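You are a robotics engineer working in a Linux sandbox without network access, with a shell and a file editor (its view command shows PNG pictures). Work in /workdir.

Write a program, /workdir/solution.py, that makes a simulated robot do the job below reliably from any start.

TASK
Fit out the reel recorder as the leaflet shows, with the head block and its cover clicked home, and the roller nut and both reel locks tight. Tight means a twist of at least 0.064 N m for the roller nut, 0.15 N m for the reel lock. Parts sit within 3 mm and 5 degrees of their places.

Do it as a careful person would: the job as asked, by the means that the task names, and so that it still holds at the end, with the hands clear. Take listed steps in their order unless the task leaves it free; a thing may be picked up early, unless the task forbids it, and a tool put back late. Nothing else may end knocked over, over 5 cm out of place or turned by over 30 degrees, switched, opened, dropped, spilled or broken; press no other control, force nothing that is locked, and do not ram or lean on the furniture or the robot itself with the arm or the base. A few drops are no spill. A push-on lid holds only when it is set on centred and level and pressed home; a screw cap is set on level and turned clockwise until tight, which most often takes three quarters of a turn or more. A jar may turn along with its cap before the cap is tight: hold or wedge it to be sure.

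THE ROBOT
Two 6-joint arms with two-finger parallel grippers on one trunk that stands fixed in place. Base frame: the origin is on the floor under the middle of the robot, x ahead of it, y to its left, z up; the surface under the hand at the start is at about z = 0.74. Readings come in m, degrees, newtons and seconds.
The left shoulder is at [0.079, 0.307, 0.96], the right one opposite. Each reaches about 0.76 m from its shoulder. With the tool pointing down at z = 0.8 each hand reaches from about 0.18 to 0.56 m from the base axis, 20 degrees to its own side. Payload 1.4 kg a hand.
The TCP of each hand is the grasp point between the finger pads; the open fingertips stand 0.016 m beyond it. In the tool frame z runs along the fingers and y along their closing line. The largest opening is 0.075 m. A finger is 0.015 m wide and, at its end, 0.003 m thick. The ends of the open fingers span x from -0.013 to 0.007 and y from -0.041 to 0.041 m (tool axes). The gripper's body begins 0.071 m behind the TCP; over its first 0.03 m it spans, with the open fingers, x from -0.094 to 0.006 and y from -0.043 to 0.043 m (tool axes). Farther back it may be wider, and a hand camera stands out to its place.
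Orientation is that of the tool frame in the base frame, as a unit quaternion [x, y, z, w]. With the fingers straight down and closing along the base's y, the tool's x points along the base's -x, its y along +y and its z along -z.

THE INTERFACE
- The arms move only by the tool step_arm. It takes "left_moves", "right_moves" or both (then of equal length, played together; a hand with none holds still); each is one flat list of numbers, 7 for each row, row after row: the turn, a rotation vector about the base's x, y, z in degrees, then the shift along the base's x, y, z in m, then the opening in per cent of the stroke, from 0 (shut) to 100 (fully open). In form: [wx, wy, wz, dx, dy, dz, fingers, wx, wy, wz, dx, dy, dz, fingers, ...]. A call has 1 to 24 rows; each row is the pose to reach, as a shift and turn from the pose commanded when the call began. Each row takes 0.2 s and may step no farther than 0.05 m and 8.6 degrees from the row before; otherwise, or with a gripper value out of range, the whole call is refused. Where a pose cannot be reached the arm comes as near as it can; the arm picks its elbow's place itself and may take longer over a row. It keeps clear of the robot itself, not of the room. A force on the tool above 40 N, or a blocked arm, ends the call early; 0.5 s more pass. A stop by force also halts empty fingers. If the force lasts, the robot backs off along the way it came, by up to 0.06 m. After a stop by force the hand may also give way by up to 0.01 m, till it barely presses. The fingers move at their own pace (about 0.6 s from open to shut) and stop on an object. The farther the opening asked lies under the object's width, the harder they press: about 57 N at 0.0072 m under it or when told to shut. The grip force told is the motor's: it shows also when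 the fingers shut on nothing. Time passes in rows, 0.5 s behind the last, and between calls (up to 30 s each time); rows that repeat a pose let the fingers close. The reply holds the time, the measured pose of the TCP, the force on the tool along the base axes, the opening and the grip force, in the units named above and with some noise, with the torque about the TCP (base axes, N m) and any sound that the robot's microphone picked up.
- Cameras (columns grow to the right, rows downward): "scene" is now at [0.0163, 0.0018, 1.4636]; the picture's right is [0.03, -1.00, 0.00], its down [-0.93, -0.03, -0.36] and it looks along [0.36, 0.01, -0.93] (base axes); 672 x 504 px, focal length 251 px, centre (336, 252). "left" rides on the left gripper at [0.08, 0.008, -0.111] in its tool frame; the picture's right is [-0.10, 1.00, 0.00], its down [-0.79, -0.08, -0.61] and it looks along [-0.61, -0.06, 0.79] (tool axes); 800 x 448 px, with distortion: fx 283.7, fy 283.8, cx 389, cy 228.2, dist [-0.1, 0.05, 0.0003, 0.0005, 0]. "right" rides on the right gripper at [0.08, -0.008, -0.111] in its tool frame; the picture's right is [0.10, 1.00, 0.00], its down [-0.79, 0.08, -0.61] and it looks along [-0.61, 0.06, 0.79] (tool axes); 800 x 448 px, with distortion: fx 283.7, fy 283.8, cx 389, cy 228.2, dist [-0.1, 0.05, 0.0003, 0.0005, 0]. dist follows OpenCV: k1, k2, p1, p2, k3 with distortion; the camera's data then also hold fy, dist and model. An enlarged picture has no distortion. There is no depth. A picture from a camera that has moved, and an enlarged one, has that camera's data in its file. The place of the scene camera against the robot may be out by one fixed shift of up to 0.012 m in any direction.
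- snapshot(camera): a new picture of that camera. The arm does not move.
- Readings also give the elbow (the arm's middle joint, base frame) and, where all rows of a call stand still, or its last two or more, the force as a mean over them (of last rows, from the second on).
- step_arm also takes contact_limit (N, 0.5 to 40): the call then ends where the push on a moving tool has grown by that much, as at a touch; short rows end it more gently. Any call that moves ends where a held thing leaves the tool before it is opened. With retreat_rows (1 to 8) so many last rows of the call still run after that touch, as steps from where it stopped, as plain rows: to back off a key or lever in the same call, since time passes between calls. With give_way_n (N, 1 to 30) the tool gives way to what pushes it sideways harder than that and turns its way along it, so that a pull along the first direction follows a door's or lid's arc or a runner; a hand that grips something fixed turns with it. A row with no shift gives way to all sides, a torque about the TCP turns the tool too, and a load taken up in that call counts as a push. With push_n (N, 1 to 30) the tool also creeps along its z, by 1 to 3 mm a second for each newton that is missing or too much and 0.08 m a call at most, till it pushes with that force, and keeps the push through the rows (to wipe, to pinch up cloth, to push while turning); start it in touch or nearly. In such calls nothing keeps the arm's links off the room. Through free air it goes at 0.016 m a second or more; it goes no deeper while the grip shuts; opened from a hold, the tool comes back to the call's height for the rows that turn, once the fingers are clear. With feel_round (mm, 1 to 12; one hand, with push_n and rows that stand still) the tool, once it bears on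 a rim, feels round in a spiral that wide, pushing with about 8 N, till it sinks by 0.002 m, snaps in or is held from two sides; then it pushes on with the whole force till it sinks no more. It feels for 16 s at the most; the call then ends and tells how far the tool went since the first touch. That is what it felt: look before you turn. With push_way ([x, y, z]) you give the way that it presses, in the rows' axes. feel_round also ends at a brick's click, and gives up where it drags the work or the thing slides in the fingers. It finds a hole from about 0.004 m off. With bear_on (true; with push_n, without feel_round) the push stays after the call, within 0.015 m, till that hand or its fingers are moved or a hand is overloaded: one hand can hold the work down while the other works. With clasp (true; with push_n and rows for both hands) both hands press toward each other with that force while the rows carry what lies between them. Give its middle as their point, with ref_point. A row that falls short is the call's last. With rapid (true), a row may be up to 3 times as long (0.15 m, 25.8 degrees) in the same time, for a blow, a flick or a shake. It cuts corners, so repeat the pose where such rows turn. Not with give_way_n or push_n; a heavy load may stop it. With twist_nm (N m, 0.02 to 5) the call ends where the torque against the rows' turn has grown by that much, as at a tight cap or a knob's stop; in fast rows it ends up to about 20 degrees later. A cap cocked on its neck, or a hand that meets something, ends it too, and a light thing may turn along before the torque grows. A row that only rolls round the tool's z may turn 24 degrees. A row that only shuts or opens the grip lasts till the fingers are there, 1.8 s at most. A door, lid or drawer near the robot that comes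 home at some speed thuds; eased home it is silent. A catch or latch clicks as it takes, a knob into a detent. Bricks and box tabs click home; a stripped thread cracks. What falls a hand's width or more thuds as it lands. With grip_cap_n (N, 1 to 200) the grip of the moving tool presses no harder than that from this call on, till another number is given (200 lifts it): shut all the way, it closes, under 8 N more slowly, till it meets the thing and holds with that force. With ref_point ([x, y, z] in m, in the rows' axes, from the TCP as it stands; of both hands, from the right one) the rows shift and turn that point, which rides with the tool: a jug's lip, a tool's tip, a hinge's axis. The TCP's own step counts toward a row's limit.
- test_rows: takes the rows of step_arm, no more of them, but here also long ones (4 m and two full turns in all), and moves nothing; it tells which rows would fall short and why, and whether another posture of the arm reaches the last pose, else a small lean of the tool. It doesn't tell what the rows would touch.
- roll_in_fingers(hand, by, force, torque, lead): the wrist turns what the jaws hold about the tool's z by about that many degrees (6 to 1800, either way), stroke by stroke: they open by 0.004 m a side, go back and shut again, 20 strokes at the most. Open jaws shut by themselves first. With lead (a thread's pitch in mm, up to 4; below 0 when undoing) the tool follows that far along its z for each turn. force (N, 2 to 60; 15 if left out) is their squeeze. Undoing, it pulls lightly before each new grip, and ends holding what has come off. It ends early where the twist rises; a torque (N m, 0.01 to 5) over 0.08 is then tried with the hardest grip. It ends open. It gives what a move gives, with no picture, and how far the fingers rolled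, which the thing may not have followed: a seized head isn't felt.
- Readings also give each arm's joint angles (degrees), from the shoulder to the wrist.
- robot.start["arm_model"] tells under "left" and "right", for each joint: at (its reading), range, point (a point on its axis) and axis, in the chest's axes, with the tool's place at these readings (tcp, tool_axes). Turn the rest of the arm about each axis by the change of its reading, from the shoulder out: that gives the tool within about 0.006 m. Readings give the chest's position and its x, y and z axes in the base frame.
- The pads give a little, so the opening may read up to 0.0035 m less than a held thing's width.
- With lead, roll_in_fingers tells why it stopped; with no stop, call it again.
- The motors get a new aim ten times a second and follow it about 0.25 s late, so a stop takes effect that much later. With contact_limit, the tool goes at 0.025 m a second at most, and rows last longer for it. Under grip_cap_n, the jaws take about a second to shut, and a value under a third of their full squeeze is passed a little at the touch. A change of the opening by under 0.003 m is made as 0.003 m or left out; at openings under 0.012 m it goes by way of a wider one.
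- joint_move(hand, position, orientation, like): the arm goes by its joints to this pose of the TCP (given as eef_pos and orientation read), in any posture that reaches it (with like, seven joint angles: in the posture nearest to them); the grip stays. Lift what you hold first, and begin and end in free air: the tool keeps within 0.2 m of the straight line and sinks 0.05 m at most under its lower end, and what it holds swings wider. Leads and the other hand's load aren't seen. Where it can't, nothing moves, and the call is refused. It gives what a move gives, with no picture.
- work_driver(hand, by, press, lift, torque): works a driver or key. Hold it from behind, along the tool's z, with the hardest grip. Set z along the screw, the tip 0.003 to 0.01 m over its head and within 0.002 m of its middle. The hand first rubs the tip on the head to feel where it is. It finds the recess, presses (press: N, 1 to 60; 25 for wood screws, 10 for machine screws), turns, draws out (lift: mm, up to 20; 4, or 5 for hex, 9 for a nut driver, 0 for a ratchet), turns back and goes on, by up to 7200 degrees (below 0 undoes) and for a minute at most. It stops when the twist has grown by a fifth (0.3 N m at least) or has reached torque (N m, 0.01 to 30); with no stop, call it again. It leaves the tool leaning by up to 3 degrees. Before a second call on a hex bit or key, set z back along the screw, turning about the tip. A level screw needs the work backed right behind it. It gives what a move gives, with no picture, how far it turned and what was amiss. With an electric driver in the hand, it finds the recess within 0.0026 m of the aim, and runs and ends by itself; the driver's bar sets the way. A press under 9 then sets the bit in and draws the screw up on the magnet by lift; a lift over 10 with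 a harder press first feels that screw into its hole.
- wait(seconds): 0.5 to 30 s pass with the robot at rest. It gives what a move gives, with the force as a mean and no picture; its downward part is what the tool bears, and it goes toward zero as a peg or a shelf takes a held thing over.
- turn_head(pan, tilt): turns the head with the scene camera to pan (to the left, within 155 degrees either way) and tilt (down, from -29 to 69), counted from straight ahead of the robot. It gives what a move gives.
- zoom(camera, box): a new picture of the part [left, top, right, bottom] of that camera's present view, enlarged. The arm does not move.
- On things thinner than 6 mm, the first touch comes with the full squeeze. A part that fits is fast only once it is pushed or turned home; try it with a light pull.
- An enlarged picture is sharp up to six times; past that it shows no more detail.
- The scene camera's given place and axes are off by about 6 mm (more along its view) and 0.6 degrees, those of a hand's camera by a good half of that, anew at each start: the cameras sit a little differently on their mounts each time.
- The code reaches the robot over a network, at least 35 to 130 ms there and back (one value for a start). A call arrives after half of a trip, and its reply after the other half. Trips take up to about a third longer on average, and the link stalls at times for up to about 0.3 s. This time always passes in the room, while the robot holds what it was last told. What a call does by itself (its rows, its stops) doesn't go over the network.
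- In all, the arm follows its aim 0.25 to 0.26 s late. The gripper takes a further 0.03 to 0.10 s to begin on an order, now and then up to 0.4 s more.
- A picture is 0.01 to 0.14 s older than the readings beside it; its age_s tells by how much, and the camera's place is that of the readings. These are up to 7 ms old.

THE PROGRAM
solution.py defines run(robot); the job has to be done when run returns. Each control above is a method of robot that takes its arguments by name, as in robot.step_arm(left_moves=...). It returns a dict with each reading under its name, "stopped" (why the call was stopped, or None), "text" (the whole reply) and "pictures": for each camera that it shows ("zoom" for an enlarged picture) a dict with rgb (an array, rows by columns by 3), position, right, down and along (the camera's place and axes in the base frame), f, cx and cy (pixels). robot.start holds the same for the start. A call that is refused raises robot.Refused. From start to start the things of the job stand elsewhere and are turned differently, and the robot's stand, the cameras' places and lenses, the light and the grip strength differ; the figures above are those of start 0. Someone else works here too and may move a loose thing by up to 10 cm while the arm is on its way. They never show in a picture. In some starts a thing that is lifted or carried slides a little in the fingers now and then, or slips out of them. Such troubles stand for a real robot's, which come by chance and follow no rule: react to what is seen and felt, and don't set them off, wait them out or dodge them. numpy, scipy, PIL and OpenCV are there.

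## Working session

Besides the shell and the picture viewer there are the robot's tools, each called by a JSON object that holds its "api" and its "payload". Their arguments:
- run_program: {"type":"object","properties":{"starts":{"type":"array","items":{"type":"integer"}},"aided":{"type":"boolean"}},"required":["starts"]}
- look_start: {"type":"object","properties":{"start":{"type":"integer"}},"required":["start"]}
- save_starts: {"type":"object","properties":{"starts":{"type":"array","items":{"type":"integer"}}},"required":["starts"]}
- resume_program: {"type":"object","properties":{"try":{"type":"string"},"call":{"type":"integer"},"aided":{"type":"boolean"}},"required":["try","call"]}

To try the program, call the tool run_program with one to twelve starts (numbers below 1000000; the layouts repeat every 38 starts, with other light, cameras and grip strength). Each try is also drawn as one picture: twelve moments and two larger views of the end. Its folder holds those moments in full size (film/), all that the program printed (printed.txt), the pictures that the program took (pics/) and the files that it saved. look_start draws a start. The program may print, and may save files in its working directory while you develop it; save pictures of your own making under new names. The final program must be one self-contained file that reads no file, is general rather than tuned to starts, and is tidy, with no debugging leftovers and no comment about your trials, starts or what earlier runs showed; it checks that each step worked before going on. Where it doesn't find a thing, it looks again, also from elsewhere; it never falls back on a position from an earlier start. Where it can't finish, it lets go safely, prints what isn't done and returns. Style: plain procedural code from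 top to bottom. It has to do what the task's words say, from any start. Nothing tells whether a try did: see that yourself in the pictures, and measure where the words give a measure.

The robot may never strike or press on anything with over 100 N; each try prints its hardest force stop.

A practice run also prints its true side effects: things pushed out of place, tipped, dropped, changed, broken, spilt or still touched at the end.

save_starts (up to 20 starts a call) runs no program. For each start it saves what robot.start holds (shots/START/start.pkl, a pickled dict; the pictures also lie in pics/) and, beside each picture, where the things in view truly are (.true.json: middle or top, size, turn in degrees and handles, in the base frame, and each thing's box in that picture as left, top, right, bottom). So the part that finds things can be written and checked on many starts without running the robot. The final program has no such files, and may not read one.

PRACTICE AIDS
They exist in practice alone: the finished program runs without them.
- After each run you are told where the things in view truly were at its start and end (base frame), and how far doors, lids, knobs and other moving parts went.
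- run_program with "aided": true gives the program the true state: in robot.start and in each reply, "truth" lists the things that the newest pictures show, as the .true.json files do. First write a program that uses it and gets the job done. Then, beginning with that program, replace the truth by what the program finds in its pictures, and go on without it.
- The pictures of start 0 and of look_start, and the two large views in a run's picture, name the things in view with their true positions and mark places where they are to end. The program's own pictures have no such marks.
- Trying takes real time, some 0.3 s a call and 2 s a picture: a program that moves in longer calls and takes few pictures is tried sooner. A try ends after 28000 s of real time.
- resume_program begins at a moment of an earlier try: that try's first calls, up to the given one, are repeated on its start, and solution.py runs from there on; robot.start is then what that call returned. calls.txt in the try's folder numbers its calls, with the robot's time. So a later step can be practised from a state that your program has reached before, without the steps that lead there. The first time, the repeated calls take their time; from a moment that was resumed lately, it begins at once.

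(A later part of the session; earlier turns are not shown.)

View /workdir/tmp/m.png

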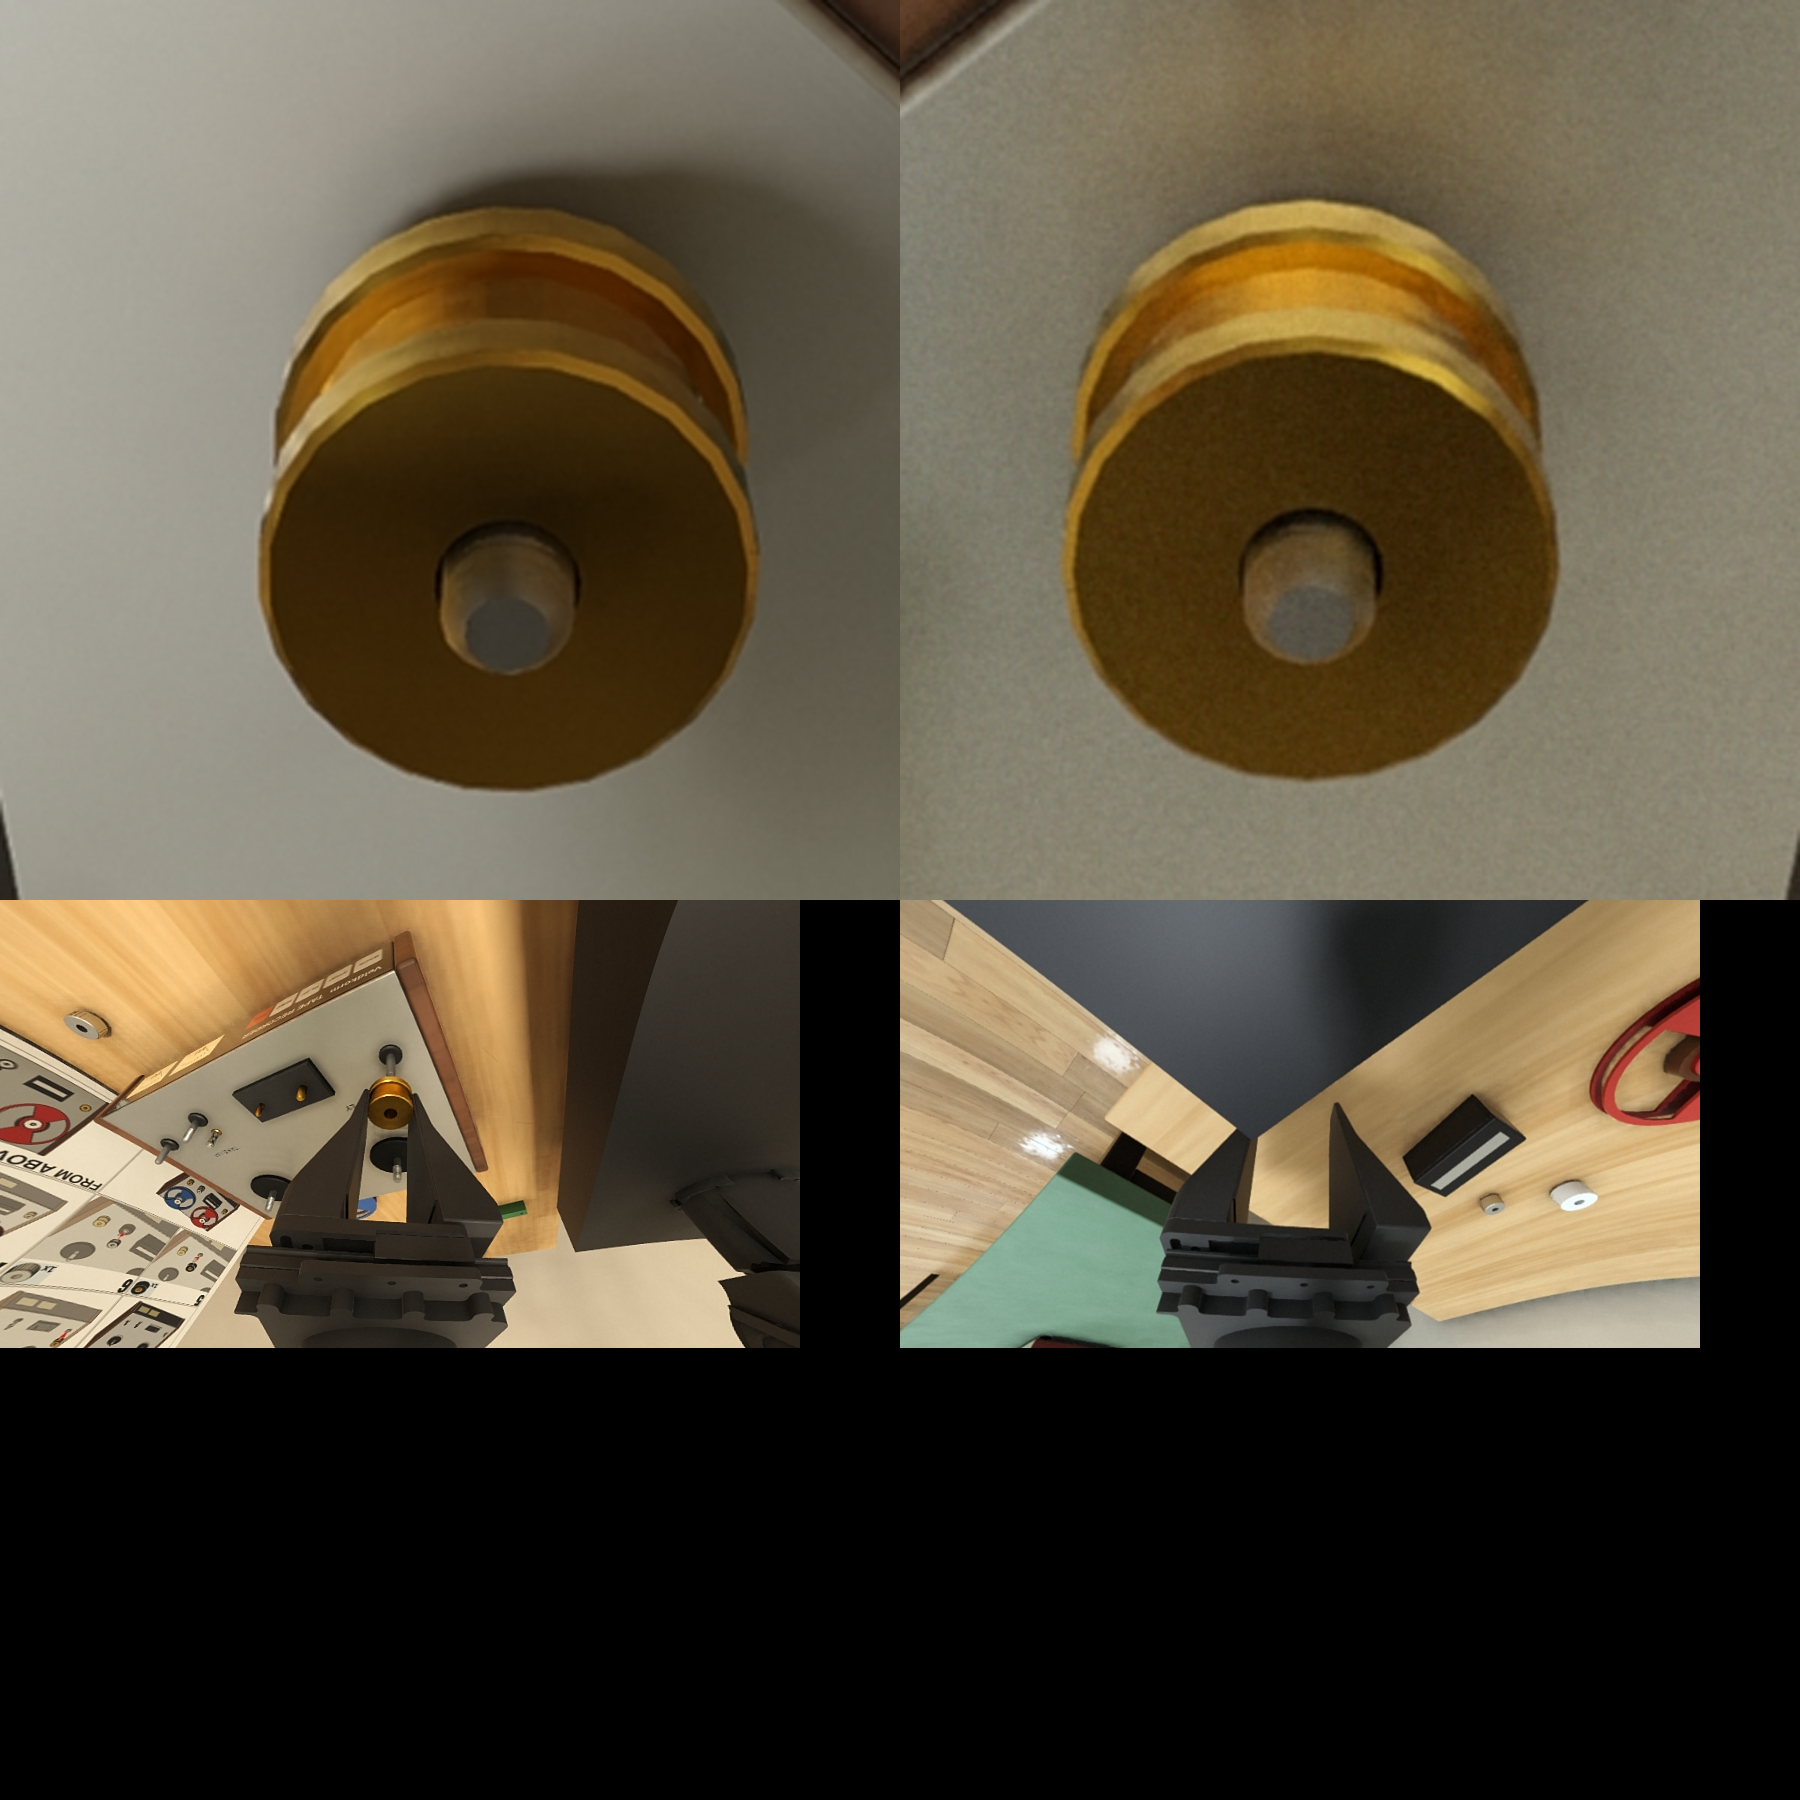

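```bash
cd /workdir && wc -l src/* && cat build.py && cat src/a_geometry.py src/b_shapes.py
```

```text
   81 src/a_geometry.py
  144 src/b_shapes.py
  179 src/c_vision.py
  103 src/d_arm.py
  140 src/e_motion.py
  103 src/f_looking.py
  218 src/g_planning.py
  193 src/h_survey.py
  283 src/i_handling.py
   97 src/j_job.py
 1541 total
import glob,sys,re
src=''.join(open(f).read() for f in sorted(glob.glob('/workdir/src/*.py')))
dev=src+open('/workdir/devlib.txt').read()
open('/workdir/core.py','w').write(dev)
mode=sys.argv[1] if len(sys.argv)>1 else ''
if mode=='dev': open('/workdir/solution.py','w').write(dev)
if mode=='final': open('/workdir/solution.py','w').write(''.join(l for l in src.splitlines(True) if not l.rstrip().endswith('# DEV')))
import itertools
import math
from types import SimpleNamespace

import cv2
import numpy as np
from scipy.ndimage import map_coordinates
from scipy.optimize import least_squares
from scipy.spatial import ConvexHull
from scipy.spatial.transform import Rotation

MM = 0.001
DEG = math.pi / 180
HANDS = ("left", "right")
JOINT_AXES = (2, 1, 1, 1, 0, 2)
JOINT_SCATTER = np.array([0.13, 0.2, 0.25, 0.17, 0.13, 0.13]) * DEG
JOINT_STIFFNESS = np.array([80, 80, 80, 20, 10, 10])
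STROKE = 0.075
LEAST_BEND = 10 * DEG
RELAY_COST = 7.0
TABLE_HEIGHT = 0.74
HEAD_POSES = ((7, 58), (-8, 62), (22, 55), (7, 48), (7, 68))
inv = np.linalg.inv
norm = np.linalg.norm


# ---------------------------------------------------------------- poses (4 x 4)

def frame(rotation=None, place=None):
    pose = np.eye(4)
    if rotation is not None:
        pose[:3, :3] = rotation
    if place is not None:
        pose[:3, 3] = place
    return pose


def shift(x, y, z):
    return frame(place=[x, y, z])


def turn(axis, angle):
    return frame(Rotation.from_euler(axis, angle).as_matrix())


def apply(pose, points):
    return np.asarray(points) @ pose[:3, :3].T + pose[:3, 3]


def from_twist(twist):
    return frame(Rotation.from_rotvec(twist[3:]).as_matrix(), twist[:3])


def to_twist(pose):
    return np.r_[pose[:3, 3], Rotation.from_matrix(pose[:3, :3]).as_rotvec()]


def gap(start, end):
    """The shift and the turn, in base axes, that lead from one pose to another."""
    spin = Rotation.from_matrix(end[:3, :3] @ start[:3, :3].T).as_rotvec()
    return np.r_[end[:3, 3] - start[:3, 3], spin]


def moved(pose, step):
    return frame(Rotation.from_rotvec(step[3:]).as_matrix() @ pose[:3, :3], pose[:3, 3] + step[:3])


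def heading(pose):
    return math.atan2(pose[1, 0], pose[0, 0])


def lean(pose):
    return math.acos(min(1.0, pose[2, 2]))


def wrap(angle, period=2 * math.pi):
    return (angle + period / 2) % period - period / 2


def upright(x, y, z, yaw=0.0):
    return shift(x, y, z) @ turn("z", yaw)


# ---------------------------------------------------------------- shapes (given in mm)
# A shape is a list of convex solids and flat loops.  "dark" is +1 where an outline is darker
# inside than outside, -1 where it is lighter, 0 where any change of colour will do, and None
# for a solid that only hides other things.

def circle(x, y, radius, z, count=36, first=0.0, last=360.0):
    angles = np.linspace(first, last, count, endpoint=last - first < 360) * DEG
    return np.c_[x + radius * np.cos(angles), y + radius * np.sin(angles), np.full(count, z)]


def rectangle(x, y, half_x, half_y, z):
    return np.array([[x + a * half_x, y + b * half_y, z] for a, b in ((-1, -1), (1, -1), (1, 1), (-1, 1))], float)


def solid(corners, dark=0):
    points = np.vstack(corners) * MM
    planes = np.unique(ConvexHull(points).equations.round(7), axis=0)
    return SimpleNamespace(points=points, planes=planes, dark=dark, closed=True)


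def loop(points, dark=0, closed=True):
    """An edge on a face that looks up; its inside lies to the left of its run."""
    return SimpleNamespace(points=np.array(points, float) * MM, planes=None, dark=dark, closed=closed)


def drum(x, y, profile, dark=0, count=36):
    return solid([circle(x, y, radius, z, count) for radius, z in profile], dark)


def slab(x, y, half_x, half_y, bottom, top, dark=0, bevel=0.0):
    corners = [rectangle(x, y, half_x, half_y, bottom), rectangle(x, y, half_x, half_y, top - bevel)]
    return solid(corners + [rectangle(x, y, half_x - bevel, half_y - bevel, top)], dark)


def placed(shape, pose, hidden=False):
    """The shape in another frame; if hidden, only what it covers up."""
    result = []
    for piece in shape:
        if piece.planes is None and hidden:
            continue
        planes = None if piece.planes is None else piece.planes @ inv(pose)
        result.append(SimpleNamespace(points=apply(pose, piece.points), planes=planes,
                                      dark=None if hidden else piece.dark, closed=piece.closed))
    return result


def post(x, y, radius, bottom, top):
    return drum(x, y, [(radius + 0.3, bottom), (radius + 0.3, top)], None, 10)


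DECK_HEIGHT = 0.070
POSTS = ((-77, 43, 6, 31), (77, 43, 6, 31), (-77, 43, 26, 6), (77, 43, 26, 6), (-117, -62, 5, 24), (117, -62, 5, 24),
         (61, -74, 5, 27), (61, -54, 4, 17), (-48, -66, 5, 18), (-8, -66, 5, 18))
DECK = [
    loop([(141, -104, 0), (141, 104, 0)], -1, False), loop([(-141, 104, 0), (-141, -104, 0)], -1, False),
    loop([(135, 110, 0), (-135, 110, 0)], -1, False), loop([(-135, -110, 0), (135, -110, 0)], -1, False),
    slab(-28, -66, 36, 17, 0, 6, 1, 1), post(-48, -66, 3, 6, 18), post(-8, -66, 2, 6, 18),
    post(61, -74, 3, 4, 27), post(61, -54, 3.5, 0, 17),
    *(drum(x, 43, [(25.9, 0), (25.9, 5), (24.9, 6)], 1) for x in (-77, 77)),
    *(post(x, 43, 4, 6, 31) for x in (-77, 77)),
    *(drum(x, y, [(7.9, 0), (7.9, 3), (6.9, 4)], 1, 24) for x, y in ((-117, -62), (117, -62), (61, -74))),
    *(post(x, -62, 3, 4, 24) for x in (-117, 117)),
]


LEAFLET = [loop([(-212, 0, 2), (212, 0, 2), (212, 139, 274), (-212, 139, 274)], -1)]
LEAFLET_LEAN = 27 * DEG


def reel_shape():
    shape = [loop(circle(0, 0, 64.2, 12, 72)), loop(circle(0, 0, 4.25, 12, 20)), drum(0, 0, [(22.7, 0), (22.7, 12)], None, 20)]
    for middle in (0, 180):
        window = np.vstack([circle(0, 0, 58.1, 12, 20, middle - 53, middle + 53), circle(0, 0, 22.7, 12, 12, middle - 48, middle + 48)[::-1]])
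        blade = np.vstack([circle(0, 0, 63.7, 12, 6, middle + 53, middle + 127), circle(0, 0, 22, 12, 2, middle + 48, middle + 132)])
        shape += [loop(window), solid([blade, blade - [0, 0, 12]], None)]
    return shape


def kind(shape, size, period, grips, low, colour, ring):
    """Size: half length, half width and height.  Period: the turn after which the part looks the same.
    Grips: (heading of the closing line, width).  Low: the finger tips' height over the part's foot.
    The colour shows on a ring of this radius on the top.
    """
    return SimpleNamespace(shape=shape, half=np.array(size[:2]) * MM, height=size[2] * MM, round=size[0] == size[1], period=period * DEG,
                           grips=[(angle * DEG, width * MM) for angle, width in grips], low=low * MM, colour=colour, ring=ring)


# Colours are given against the table's, as logarithms: lightness, red over green, blue over green.
WOOD, BLACK = (0, 0, 0), (-1.65, -0.17, 0.3)
KINDS = {
    "guide roller": kind(
        [drum(0, 0, [(11.25, 0), (11.25, 3.3)]), drum(0, 0, [(9.6, 2), (9.6, 13)], None, 16),
         drum(0, 0, [(11.25, 11.9), (11.25, 16)]), loop(circle(0, 0, 3.2, 16, 20))],
        (11, 11, 16), 0, [(0, 22)], 2.5, (-0.6, 0.1, -0.9), 7.5),
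    "pinch roller": kind(
        [drum(0, 0, [(14.35, 0), (14.35, 12)], 1), loop(circle(0, 0, 6.75, 12, 24), -1), loop(circle(0, 0, 3.3, 12, 20))],
        (14, 14, 12), 0, [(0, 28)], 2.5, BLACK, 10.5),
    "roller nut": kind(
        [drum(0, 0, [(10.45, 0), (10.45, 13.5)]), loop(circle(0, 0, 10.25, 14)), loop(circle(0, 0, 3.3, 14, 20))],
        (10, 10, 14), 0, [(0, 20)], 3.5, (0.1, -0.17, 0.29), 7),
    "reel lock": kind(
        [drum(0, 0, [(14.75, 0), (14.75, 17.5)]), loop(circle(0, 0, 14.4, 18), -1), loop(circle(0, 0, 4.25, 18, 20), 1)],
        (14.4, 14.4, 18), 0, [(0, 28.5)], 4.5, (0.36, -0.21, 0.35), 9.5),
    "head block": kind(
        [slab(0, 1.6, 30, 10.4, 0, 19), loop(rectangle(0, 1.6, 30, 10.4, 19)), slab(0, -11, 23, 3, 3, 16, None),
         loop(circle(-20, 0, 3.33, 19, 20), 1), loop(circle(20, 0, 2.35, 19, 16), 1)],
        (30, 14, 19), 360, [(90, 26), (0, 60)], 4.5, (-0.6, -0.77, -0.15), 7.5),
    "head cover": kind(
        [slab(0, 0, 39.5, 20.5, 0, 32, 1), loop(rectangle(0, 0, 34, 6.25, 32), -1)],
        (39.5, 20.5, 32), 180, [(90, 41)], 12, (-1.3, -0.14, 0.27), 16),
    "red reel": kind(reel_shape(), (64, 64, 12), 180, [(0, 47)], 2.5, (-0.55, 0.87, 0.19), 15),
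    "blue reel": kind(reel_shape(), (64, 64, 12), 180, [(0, 45)], 2.5, (-0.5, -0.7, 0.87), 15),
}
PLAIN_REEL = [loop(circle(0, 0, 64.2, 12, 72)), drum(0, 0, [(64, 0), (64, 12)], None)]

# A finger's cross-sections from its tip: z, front x, back x, thickness.
FINGER = ((16, 6, -4.6, 1.9), (14.5, 7, -7.5, 2.4), (-9.8, 7, -25, 6.6), (-30, 7, -38.4, 14.6), (-70, 7, -90, 30))


def finger_piece(side, opening, levels, spare, dark):
    corners = [(x, side * (opening / MM / 2 + y), z + spare) for z, front, back, thick in levels
               for x in (front + spare, back - spare) for y in (-spare, thick + spare)]
    return solid([corners], dark)


def finger_shape(opening):
    return [finger_piece(side, opening, *piece) for side in (-1, 1) for piece in ((FINGER[:3], 0, 1), (FINGER[2:], 1, None))]


def hand_shape(opening):
    """What fingers and gripper body hide, in the tool frame."""
    fingers = [finger_piece(side, opening, levels, 0.8, None) for side in (-1, 1) for levels in (FINGER[:3], FINGER[2:])]
    return fingers + [slab(-44, 0, 56, 52, -130, -66, None)]


# The leaflet's steps: kind, seat on the deck (mm), top of the pin that it goes over (mm), thread pitch (mm), twist (N m).
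STEPS = (("guide roller", (-117, -62, 4), 24, 0, 0), ("guide roller", (117, -62, 4), 24, 0, 0),
         ("head block", (-28, -66, 6), 18, 0, 0), ("head cover", (-28, -66, 0), 24.5, 0, 0),
         ("pinch roller", (61, -74, 4), 27, 0, 0), ("roller nut", (61, -74, 16), 27, 1.0, 0.064),
         ("red reel", (-77, 43, 6), 31, 0, 0), ("blue reel", (77, 43, 6), 31, 0, 0),
         ("reel lock", (-77, 43, 18), 31, 1.25, 0.15), ("reel lock", (77, 43, 18), 31, 1.25, 0.15))
THREAD_TURNS = 6
```

```bash
cd /workdir && cat src/c_vision.py src/d_arm.py
```

```text
# ---------------------------------------------------------------- pictures

def prepare(picture):
    """A picture with its camera's pose and its colours on a scale that light does not change."""
    axes = np.array([picture["right"], picture["down"], picture["along"]], float).T
    rgb = np.asarray(picture["rgb"], np.float32)
    return SimpleNamespace(
        pose=frame(Rotation.from_matrix(axes).as_matrix(), picture["position"]),
        focal=np.array([picture["f"], picture.get("fy", picture["f"])]),
        centre=np.array([picture["cx"], picture["cy"]]) - 0.5, dist=picture.get("dist"),
        size=np.array(rgb.shape[1::-1]), rgb=cv2.GaussianBlur(rgb, (0, 0), 0.8))


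def pixels(view, points):
    """Where points, given in the camera's frame, show in the picture."""
    flat = points[..., :2] / np.maximum(points[..., 2:], 0.005)
    if view.dist is not None:
        k1, k2, p1, p2 = view.dist[:4]
        x, y = flat[..., 0], flat[..., 1]
        r2 = x * x + y * y
        scale = 1 + k1 * r2 + k2 * r2 * r2
        flat = np.stack([x * scale + 2 * p1 * x * y + p2 * (r2 + 2 * x * x),
                         y * scale + p1 * (r2 + 2 * y * y) + 2 * p2 * x * y], -1)
    return flat * view.focal + view.centre


def colours_at(image, spots):
    spots = np.asarray(spots, np.float32)
    return cv2.remap(image, spots[..., 0], spots[..., 1], cv2.INTER_LINEAR, borderMode=cv2.BORDER_REPLICATE)


def covered(points, eye, shape):
    """Which points lie behind a solid of the shape, seen from the eye."""
    hidden = np.zeros(len(points), bool)
    rays = points - eye
    reach = 1 - 0.6 * MM / norm(rays, axis=1)
    for piece in shape:
        if piece.planes is None:
            continue
        rate = rays @ piece.planes[:, :3].T
        height = piece.planes[:, :3] @ eye + piece.planes[:, 3] + 0.1 * MM
        crossing = -height / np.where(np.abs(rate) < 1e-12, 1e-12, rate)
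        enters = np.where(rate < 0, crossing, 0).max(1)
        leaves = np.where(rate >= 0, crossing, 9).min(1)
        hidden |= enters < np.minimum(leaves, reach)
    return hidden


def outline(view, shape, pose, blockers=(), spacing=4.0):
    """Points on the visible edges of a shape, with their pixels and outward normals.

    The pose leads from the shape's frame to the camera's; blockers are in the camera's frame.
    """
    eye = inv(pose)[:3, 3]
    starts, ends, dark = [], [], []
    for piece in shape:
        seen = apply(pose, piece.points)
        if piece.dark is None or seen[:, 2].max() < 0.03:
            continue
        ring = piece.points
        if piece.planes is not None:
            if seen[:, 2].min() < 0.01:
                continue
            flat = (seen[:, :2] / seen[:, 2:] * 1000).astype(np.float32)
            ring = ring[cv2.convexHull(flat, clockwise=True, returnPoints=False).ravel()]
        count = len(ring) - (not piece.closed)
        starts.append(ring[:count])
        ends.append(np.roll(ring, -1, 0)[:count])
        dark.append(np.full(count, piece.dark))
    if not starts:
        return SimpleNamespace(points=np.zeros((0, 3)), spots=np.zeros((0, 2)), normals=np.zeros((0, 2)), dark=np.zeros(0))
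    starts, ends, dark = np.vstack(starts), np.vstack(ends), np.concatenate(dark)
    depth = np.maximum(norm((starts + ends) / 2 - eye, axis=1), 0.08)
    total = np.r_[0, np.cumsum(norm(ends - starts, axis=1) * view.focal[0] / depth)]
    marks = np.arange(spacing / 2, total[-1], spacing)
    index = np.searchsorted(total, marks) - 1
    runs = (ends - starts)[index]
    points = starts[index] + runs * ((marks - total[index]) / np.diff(total)[index])[:, None]
    seen = apply(pose, points)
    spots = pixels(view, seen)
    along = pixels(view, apply(pose, points + runs * 0.001)) - spots
    normals = np.c_[-along[:, 1], along[:, 0]] / (norm(along, axis=1)[:, None] + 1e-12)
    keep = (seen[:, 2] > 0.03) & (spots > 3).all(1) & (spots < view.size - 4).all(1)
    keep[keep] = ~covered(points[keep], eye, shape) & ~covered(seen[keep], np.zeros(3), blockers)
    return SimpleNamespace(points=points[keep], spots=spots[keep], normals=normals[keep], dark=dark[index][keep])


def edge_strength(inner, outer, dark):
    """How much two colours differ, in the sense that is expected."""
    change = (outer - inner) / ((outer + inner) / 2 + 25)
    level = (outer.min(-1) - inner.min(-1)) / ((outer.min(-1) + inner.min(-1)) / 2 + 25)
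    tint = change - change.mean(-1, keepdims=True)
    either = np.sqrt((change ** 2).mean(-1) + 3 * (tint ** 2).mean(-1))
    return np.where(dark == 0, either, level * dark)


def find_edges(view, edge, reach):
    """For each outline point: the offset along its normal to the best edge, and its strength."""
    steps = np.arange(-math.ceil(reach) - 2, math.ceil(reach) + 2.1, 0.5)
    lines = edge.spots[:, None] + edge.normals[:, None] * steps[None, :, None]
    sideways = edge.normals[:, None, ::-1] * [1, -1]
    profile = sum(colours_at(view.rgb, lines + k * sideways) for k in (-1, 0, 1)) / 3
    inner, outer, steps = profile[:, :-4], profile[:, 4:], steps[2:-2]
    strength = edge_strength(inner, outer, edge.dark[:, None])
    slope = np.where(edge.dark[:, None] == 0, norm(outer - inner, axis=2), (outer.min(2) - inner.min(2)) * edge.dark[:, None])
    peak = (slope[:, 1:-1] >= slope[:, :-2]) & (slope[:, 1:-1] > slope[:, 2:])
    merit = np.tanh(strength[:, 1:-1] / 0.25) * np.exp(-0.7 * (steps[1:-1] / reach) ** 2) * peak
    best = merit.argmax(1) + 1
    rows = np.arange(len(best))
    before, here, after = (slope[rows, best + k] for k in (-1, 0, 1))
    fine = np.clip(0.5 * (before - after) / np.minimum(before - 2 * here + after, -1e-6), -1, 1)
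    return steps[best] + 0.5 * fine, np.where(merit.max(1) > 0, strength[rows, best], 0)


def refine(views, shape, pose, spread, blockers=(), reaches=(6, 4, 2.5, 1.5, 1.0), prior=None):
    """Fits a shape's pose in the camera's frame to the edges in views taken from one place.

    Spread is how far (shift, turn; in the shape's axes) it may lie from the prior; reaches are
    the search lengths in thousandths of a radian times four, about one plain pixel each.
    """
    prior = pose if prior is None else prior
    nudges = [from_twist(1e-5 * unit) for unit in np.eye(6)]
    share = count = 0
    information = np.diag(1 / np.square(spread))
    for reach in reaches:
        found = []
        for view in views:
            edge = outline(view, shape, pose, blockers)
            if len(edge.points):
                span = max(1.5, reach * view.focal[0] / 284)
                offsets, strength = find_edges(view, edge, span)
                goals = edge.spots + edge.normals * offsets[:, None]
                found.append((view, edge, goals, np.tanh(strength / 0.15) * (strength > 0.04), span))
        if not found:
            return SimpleNamespace(pose=pose, share=0.0, count=0, doubt=np.array(spread))
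        for _ in range(4):
            information = np.diag(1 / np.square(spread))
            pull = -information @ to_twist(inv(prior) @ pose)
            good = count = 0
            for view, edge, goals, trust, span in found:
                misses = [((goals - pixels(view, apply(pose @ nudge, edge.points))) * edge.normals).sum(1)
                          for nudge in [np.eye(4)] + nudges]
                slopes = (misses[0][:, None] - np.array(misses[1:]).T) / 1e-5
                width = max(0.6, span / 3)
                weights = trust / (1 + (misses[0] / width) ** 2) ** 2 / (2 * width) ** 2
                information = information + slopes.T @ (slopes * weights[:, None])
                pull = pull + slopes.T @ (weights * misses[0])
                good += ((np.abs(misses[0]) < 0.8 + view.focal[0] / 1200) & (trust > 0)).sum()
                count += len(trust)
            pose = pose @ from_twist(np.linalg.solve(information, pull))
        share = good / count
    return SimpleNamespace(pose=pose, share=share, count=count, doubt=np.sqrt(np.diag(inv(information))))


def scan(view, shape, pose, reach, step, yaws=(0.0,), blockers=(), keep=3):
    """Slides and turns a shape in its own plane; gives the poses whose outline fits best."""
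    ticks = np.arange(-reach, reach + step / 2, step)
    grid = np.stack([*np.meshgrid(ticks, ticks), np.zeros((len(ticks),) * 2)], -1).reshape(-1, 3)
    half = max(1.0, 0.7 * step * view.focal[0] / norm(pose[:3, 3]))
    smooth = cv2.GaussianBlur(view.rgb, (0, 0), 0.6 * half)
    results = []
    for yaw in yaws:
        turned = pose @ turn("z", yaw)
        edge = outline(view, shape, turned, blockers, 2.0)
        if len(edge.points) < 8:
            continue
        pick = np.linspace(0, len(edge.points) - 1, min(120, len(edge.points))).astype(int)
        spots = pixels(view, apply(turned, edge.points[pick])[None] + (grid @ pose[:3, :3].T)[:, None])
        reach_out = edge.normals[pick] * half
        strength = edge_strength(colours_at(smooth, spots - reach_out), colours_at(smooth, spots + reach_out), edge.dark[pick])
        inside = (spots > 0).all(2) & (spots < view.size).all(2)
        score = (np.tanh(strength / 0.3) * inside).mean(1).reshape(len(ticks), -1).astype(np.float32)
        peaks = np.flatnonzero(score >= cv2.dilate(score, np.ones((5, 5), np.uint8)))
        for index in peaks[np.argsort(-score.ravel()[peaks])[:keep]]:
            results.append((score.ravel()[index], pose @ shift(*grid[index]) @ turn("z", yaw)))
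    results.sort(key=lambda result: -result[0])
    return [result[1] for result in results[:keep]]


# ---------------------------------------------------------------- the arms' geometry
# Six angles describe an arm: swing, shoulder, elbow, wrist pitch, wrist side tilt and roll.

def axis_turns(axis, angles):
    first, second = (axis + 1) % 3, (axis + 2) % 3
    poses = np.zeros(np.shape(angles) + (4, 4))
    poses[..., axis, axis] = poses[..., 3, 3] = 1
    poses[..., first, first] = poses[..., second, second] = np.cos(angles)
    poses[..., second, first], poses[..., first, second] = np.sin(angles), -np.sin(angles)
    return poses


def joint_frames(arm, angles):
    """The frames of the six joints and of the tool, for one set of angles or many."""
    out, upper, fore, wrist = arm.lengths
    links = (arm.base, (out, 0, 0), (0, 0, upper), (0, 0, fore), (0, 0, wrist), (0, 0, 0))
    pose, frames = np.eye(4), []
    for index, (link, axis) in enumerate(zip(links, JOINT_AXES)):
        pose = pose @ shift(*link) @ axis_turns(axis, np.asarray(angles)[..., index])
        frames.append(pose)
    return frames + [pose @ shift(*arm.tip)]


def forward(arm, angles):
    return joint_frames(arm, angles)[-1]


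def inverse(arm, poses, least_bend=0.0):
    """The angles for one tool pose or many; the elbow bends the least where a pose is too far."""
    out, upper, fore, wrist = arm.lengths
    centre = poses[..., :3, 3] - poses[..., :3, :3] @ arm.tip - arm.base
    swing = np.arctan2(centre[..., 1], centre[..., 0])
    local = axis_turns(2, -swing) @ poses
    pitch = np.arctan2(local[..., 0, 2], local[..., 2, 2]) % (2 * math.pi)
    far = np.hypot(centre[..., 0], centre[..., 1]) - out - wrist * np.sin(pitch)
    high = centre[..., 2] - wrist * np.cos(pitch)
    elbow = np.arccos(np.clip((far ** 2 + high ** 2 - upper ** 2 - fore ** 2) / (2 * upper * fore), -1, math.cos(least_bend)))
    shoulder = np.arctan2(far, high) - np.arctan2(fore * np.sin(elbow), upper + fore * np.cos(elbow))
    side = -np.arcsin(np.clip(local[..., 1, 2], -1, 1))
    roll = np.arctan2(local[..., 1, 0], local[..., 1, 1])
    return np.stack([swing, shoulder, elbow, pitch - shoulder - elbow, side, roll], -1)


def read_pose(reply, hand):
    return frame(Rotation.from_quat(reply[f"{hand}_orientation"]).as_matrix(), reply[f"{hand}_eef_pos"])


def make_arm(start, hand):
    model = start["arm_model"][hand]
    points, axes, ranges, readings = (np.delete(model[key], 2, 0) for key in ("point", "axis", "range", "at"))
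    wrist = points[4] + axes[4] * ((points[5] - points[4]) @ axes[4])
    arm = SimpleNamespace(
        hand=hand, base=np.array(start["chest position"]) + [*points[0, :2], points[1, 2]],
        lengths=[norm((points[1] - points[0])[:2]), norm(points[2] - points[1]), norm(points[3] - points[2]), norm(wrist - points[3])],
        tip=np.array(model["tool_axes"]) @ (model["tcp"] - wrist))
    arm.angles = inverse(arm, read_pose(start, hand))
    own_axes = [pose[:3, axis] for pose, axis in zip(joint_frames(arm, arm.angles), JOINT_AXES)]
    arm.scale = np.sign((own_axes * axes).sum(1)) * DEG
    arm.zero = arm.angles - arm.scale * readings
    arm.limits = np.sort(arm.zero + arm.scale * ranges.T, axis=0)
    arm.stuck, arm.adrift = np.zeros(6), False
    arm.aim, arm.fingers, arm.opening, arm.held = arm.angles.copy(), 100.0, start[f"{hand}_opening"], None
    arm.offsets, arm.sag = np.zeros(6), np.zeros(3)
    arm.given_mount = inv(read_pose(start, hand)) @ prepare(start["pictures"][hand]).pose
    arm.mount, arm.mount_share = arm.given_mount, 0.0
    return arm


def tool_pose(arm, angles=None):
    """Where the tool truly is, by the present calibration."""
    return shift(*arm.sag) @ forward(arm, (arm.angles if angles is None else angles) + arm.offsets)


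def angles_for(arm, poses):
    return inverse(arm, shift(*-arm.sag) @ poses) - arm.offsets


def within_reach(arm, poses, least_bend):
    """Angles for poses that may be too far, and are then fallen short of."""
    angles = inverse(arm, shift(*-arm.sag) @ poses, least_bend + max(0.0, arm.offsets[2])) - arm.offsets
    return np.clip(angles, arm.limits[0] + 2 * DEG, arm.limits[1] - 2 * DEG)


def jacobian(arm, angles, point):
    """How a point that rides with the tool shifts, and how the tool turns, with each joint."""
    frames = joint_frames(arm, angles + arm.offsets)
    axes = np.array([pose[:3, axis] for pose, axis in zip(frames, JOINT_AXES)])
    levers = point - arm.sag - np.array([pose[:3, 3] for pose in frames[:6]])
    return np.vstack([np.cross(axes, levers).T, axes.T])


def update_angles(arm, angles, pose, doubt):
    """Takes on angles, known so well, after matching them to a pose as the motors read it."""
    sharpness = 1 / np.array([0.05 * MM] * 3 + [0.08 * DEG] * 3)
    slopes = jacobian(arm, angles, tool_pose(arm, angles)[:3, 3]) * sharpness[:, None]
    miss = gap(forward(arm, angles), pose) * sharpness
    arm.angles = angles + np.linalg.solve(slopes.T @ slopes + np.eye(6) / doubt ** 2, slopes.T @ miss)


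def held_pose(arm):
    return tool_pose(arm) @ arm.holding
```

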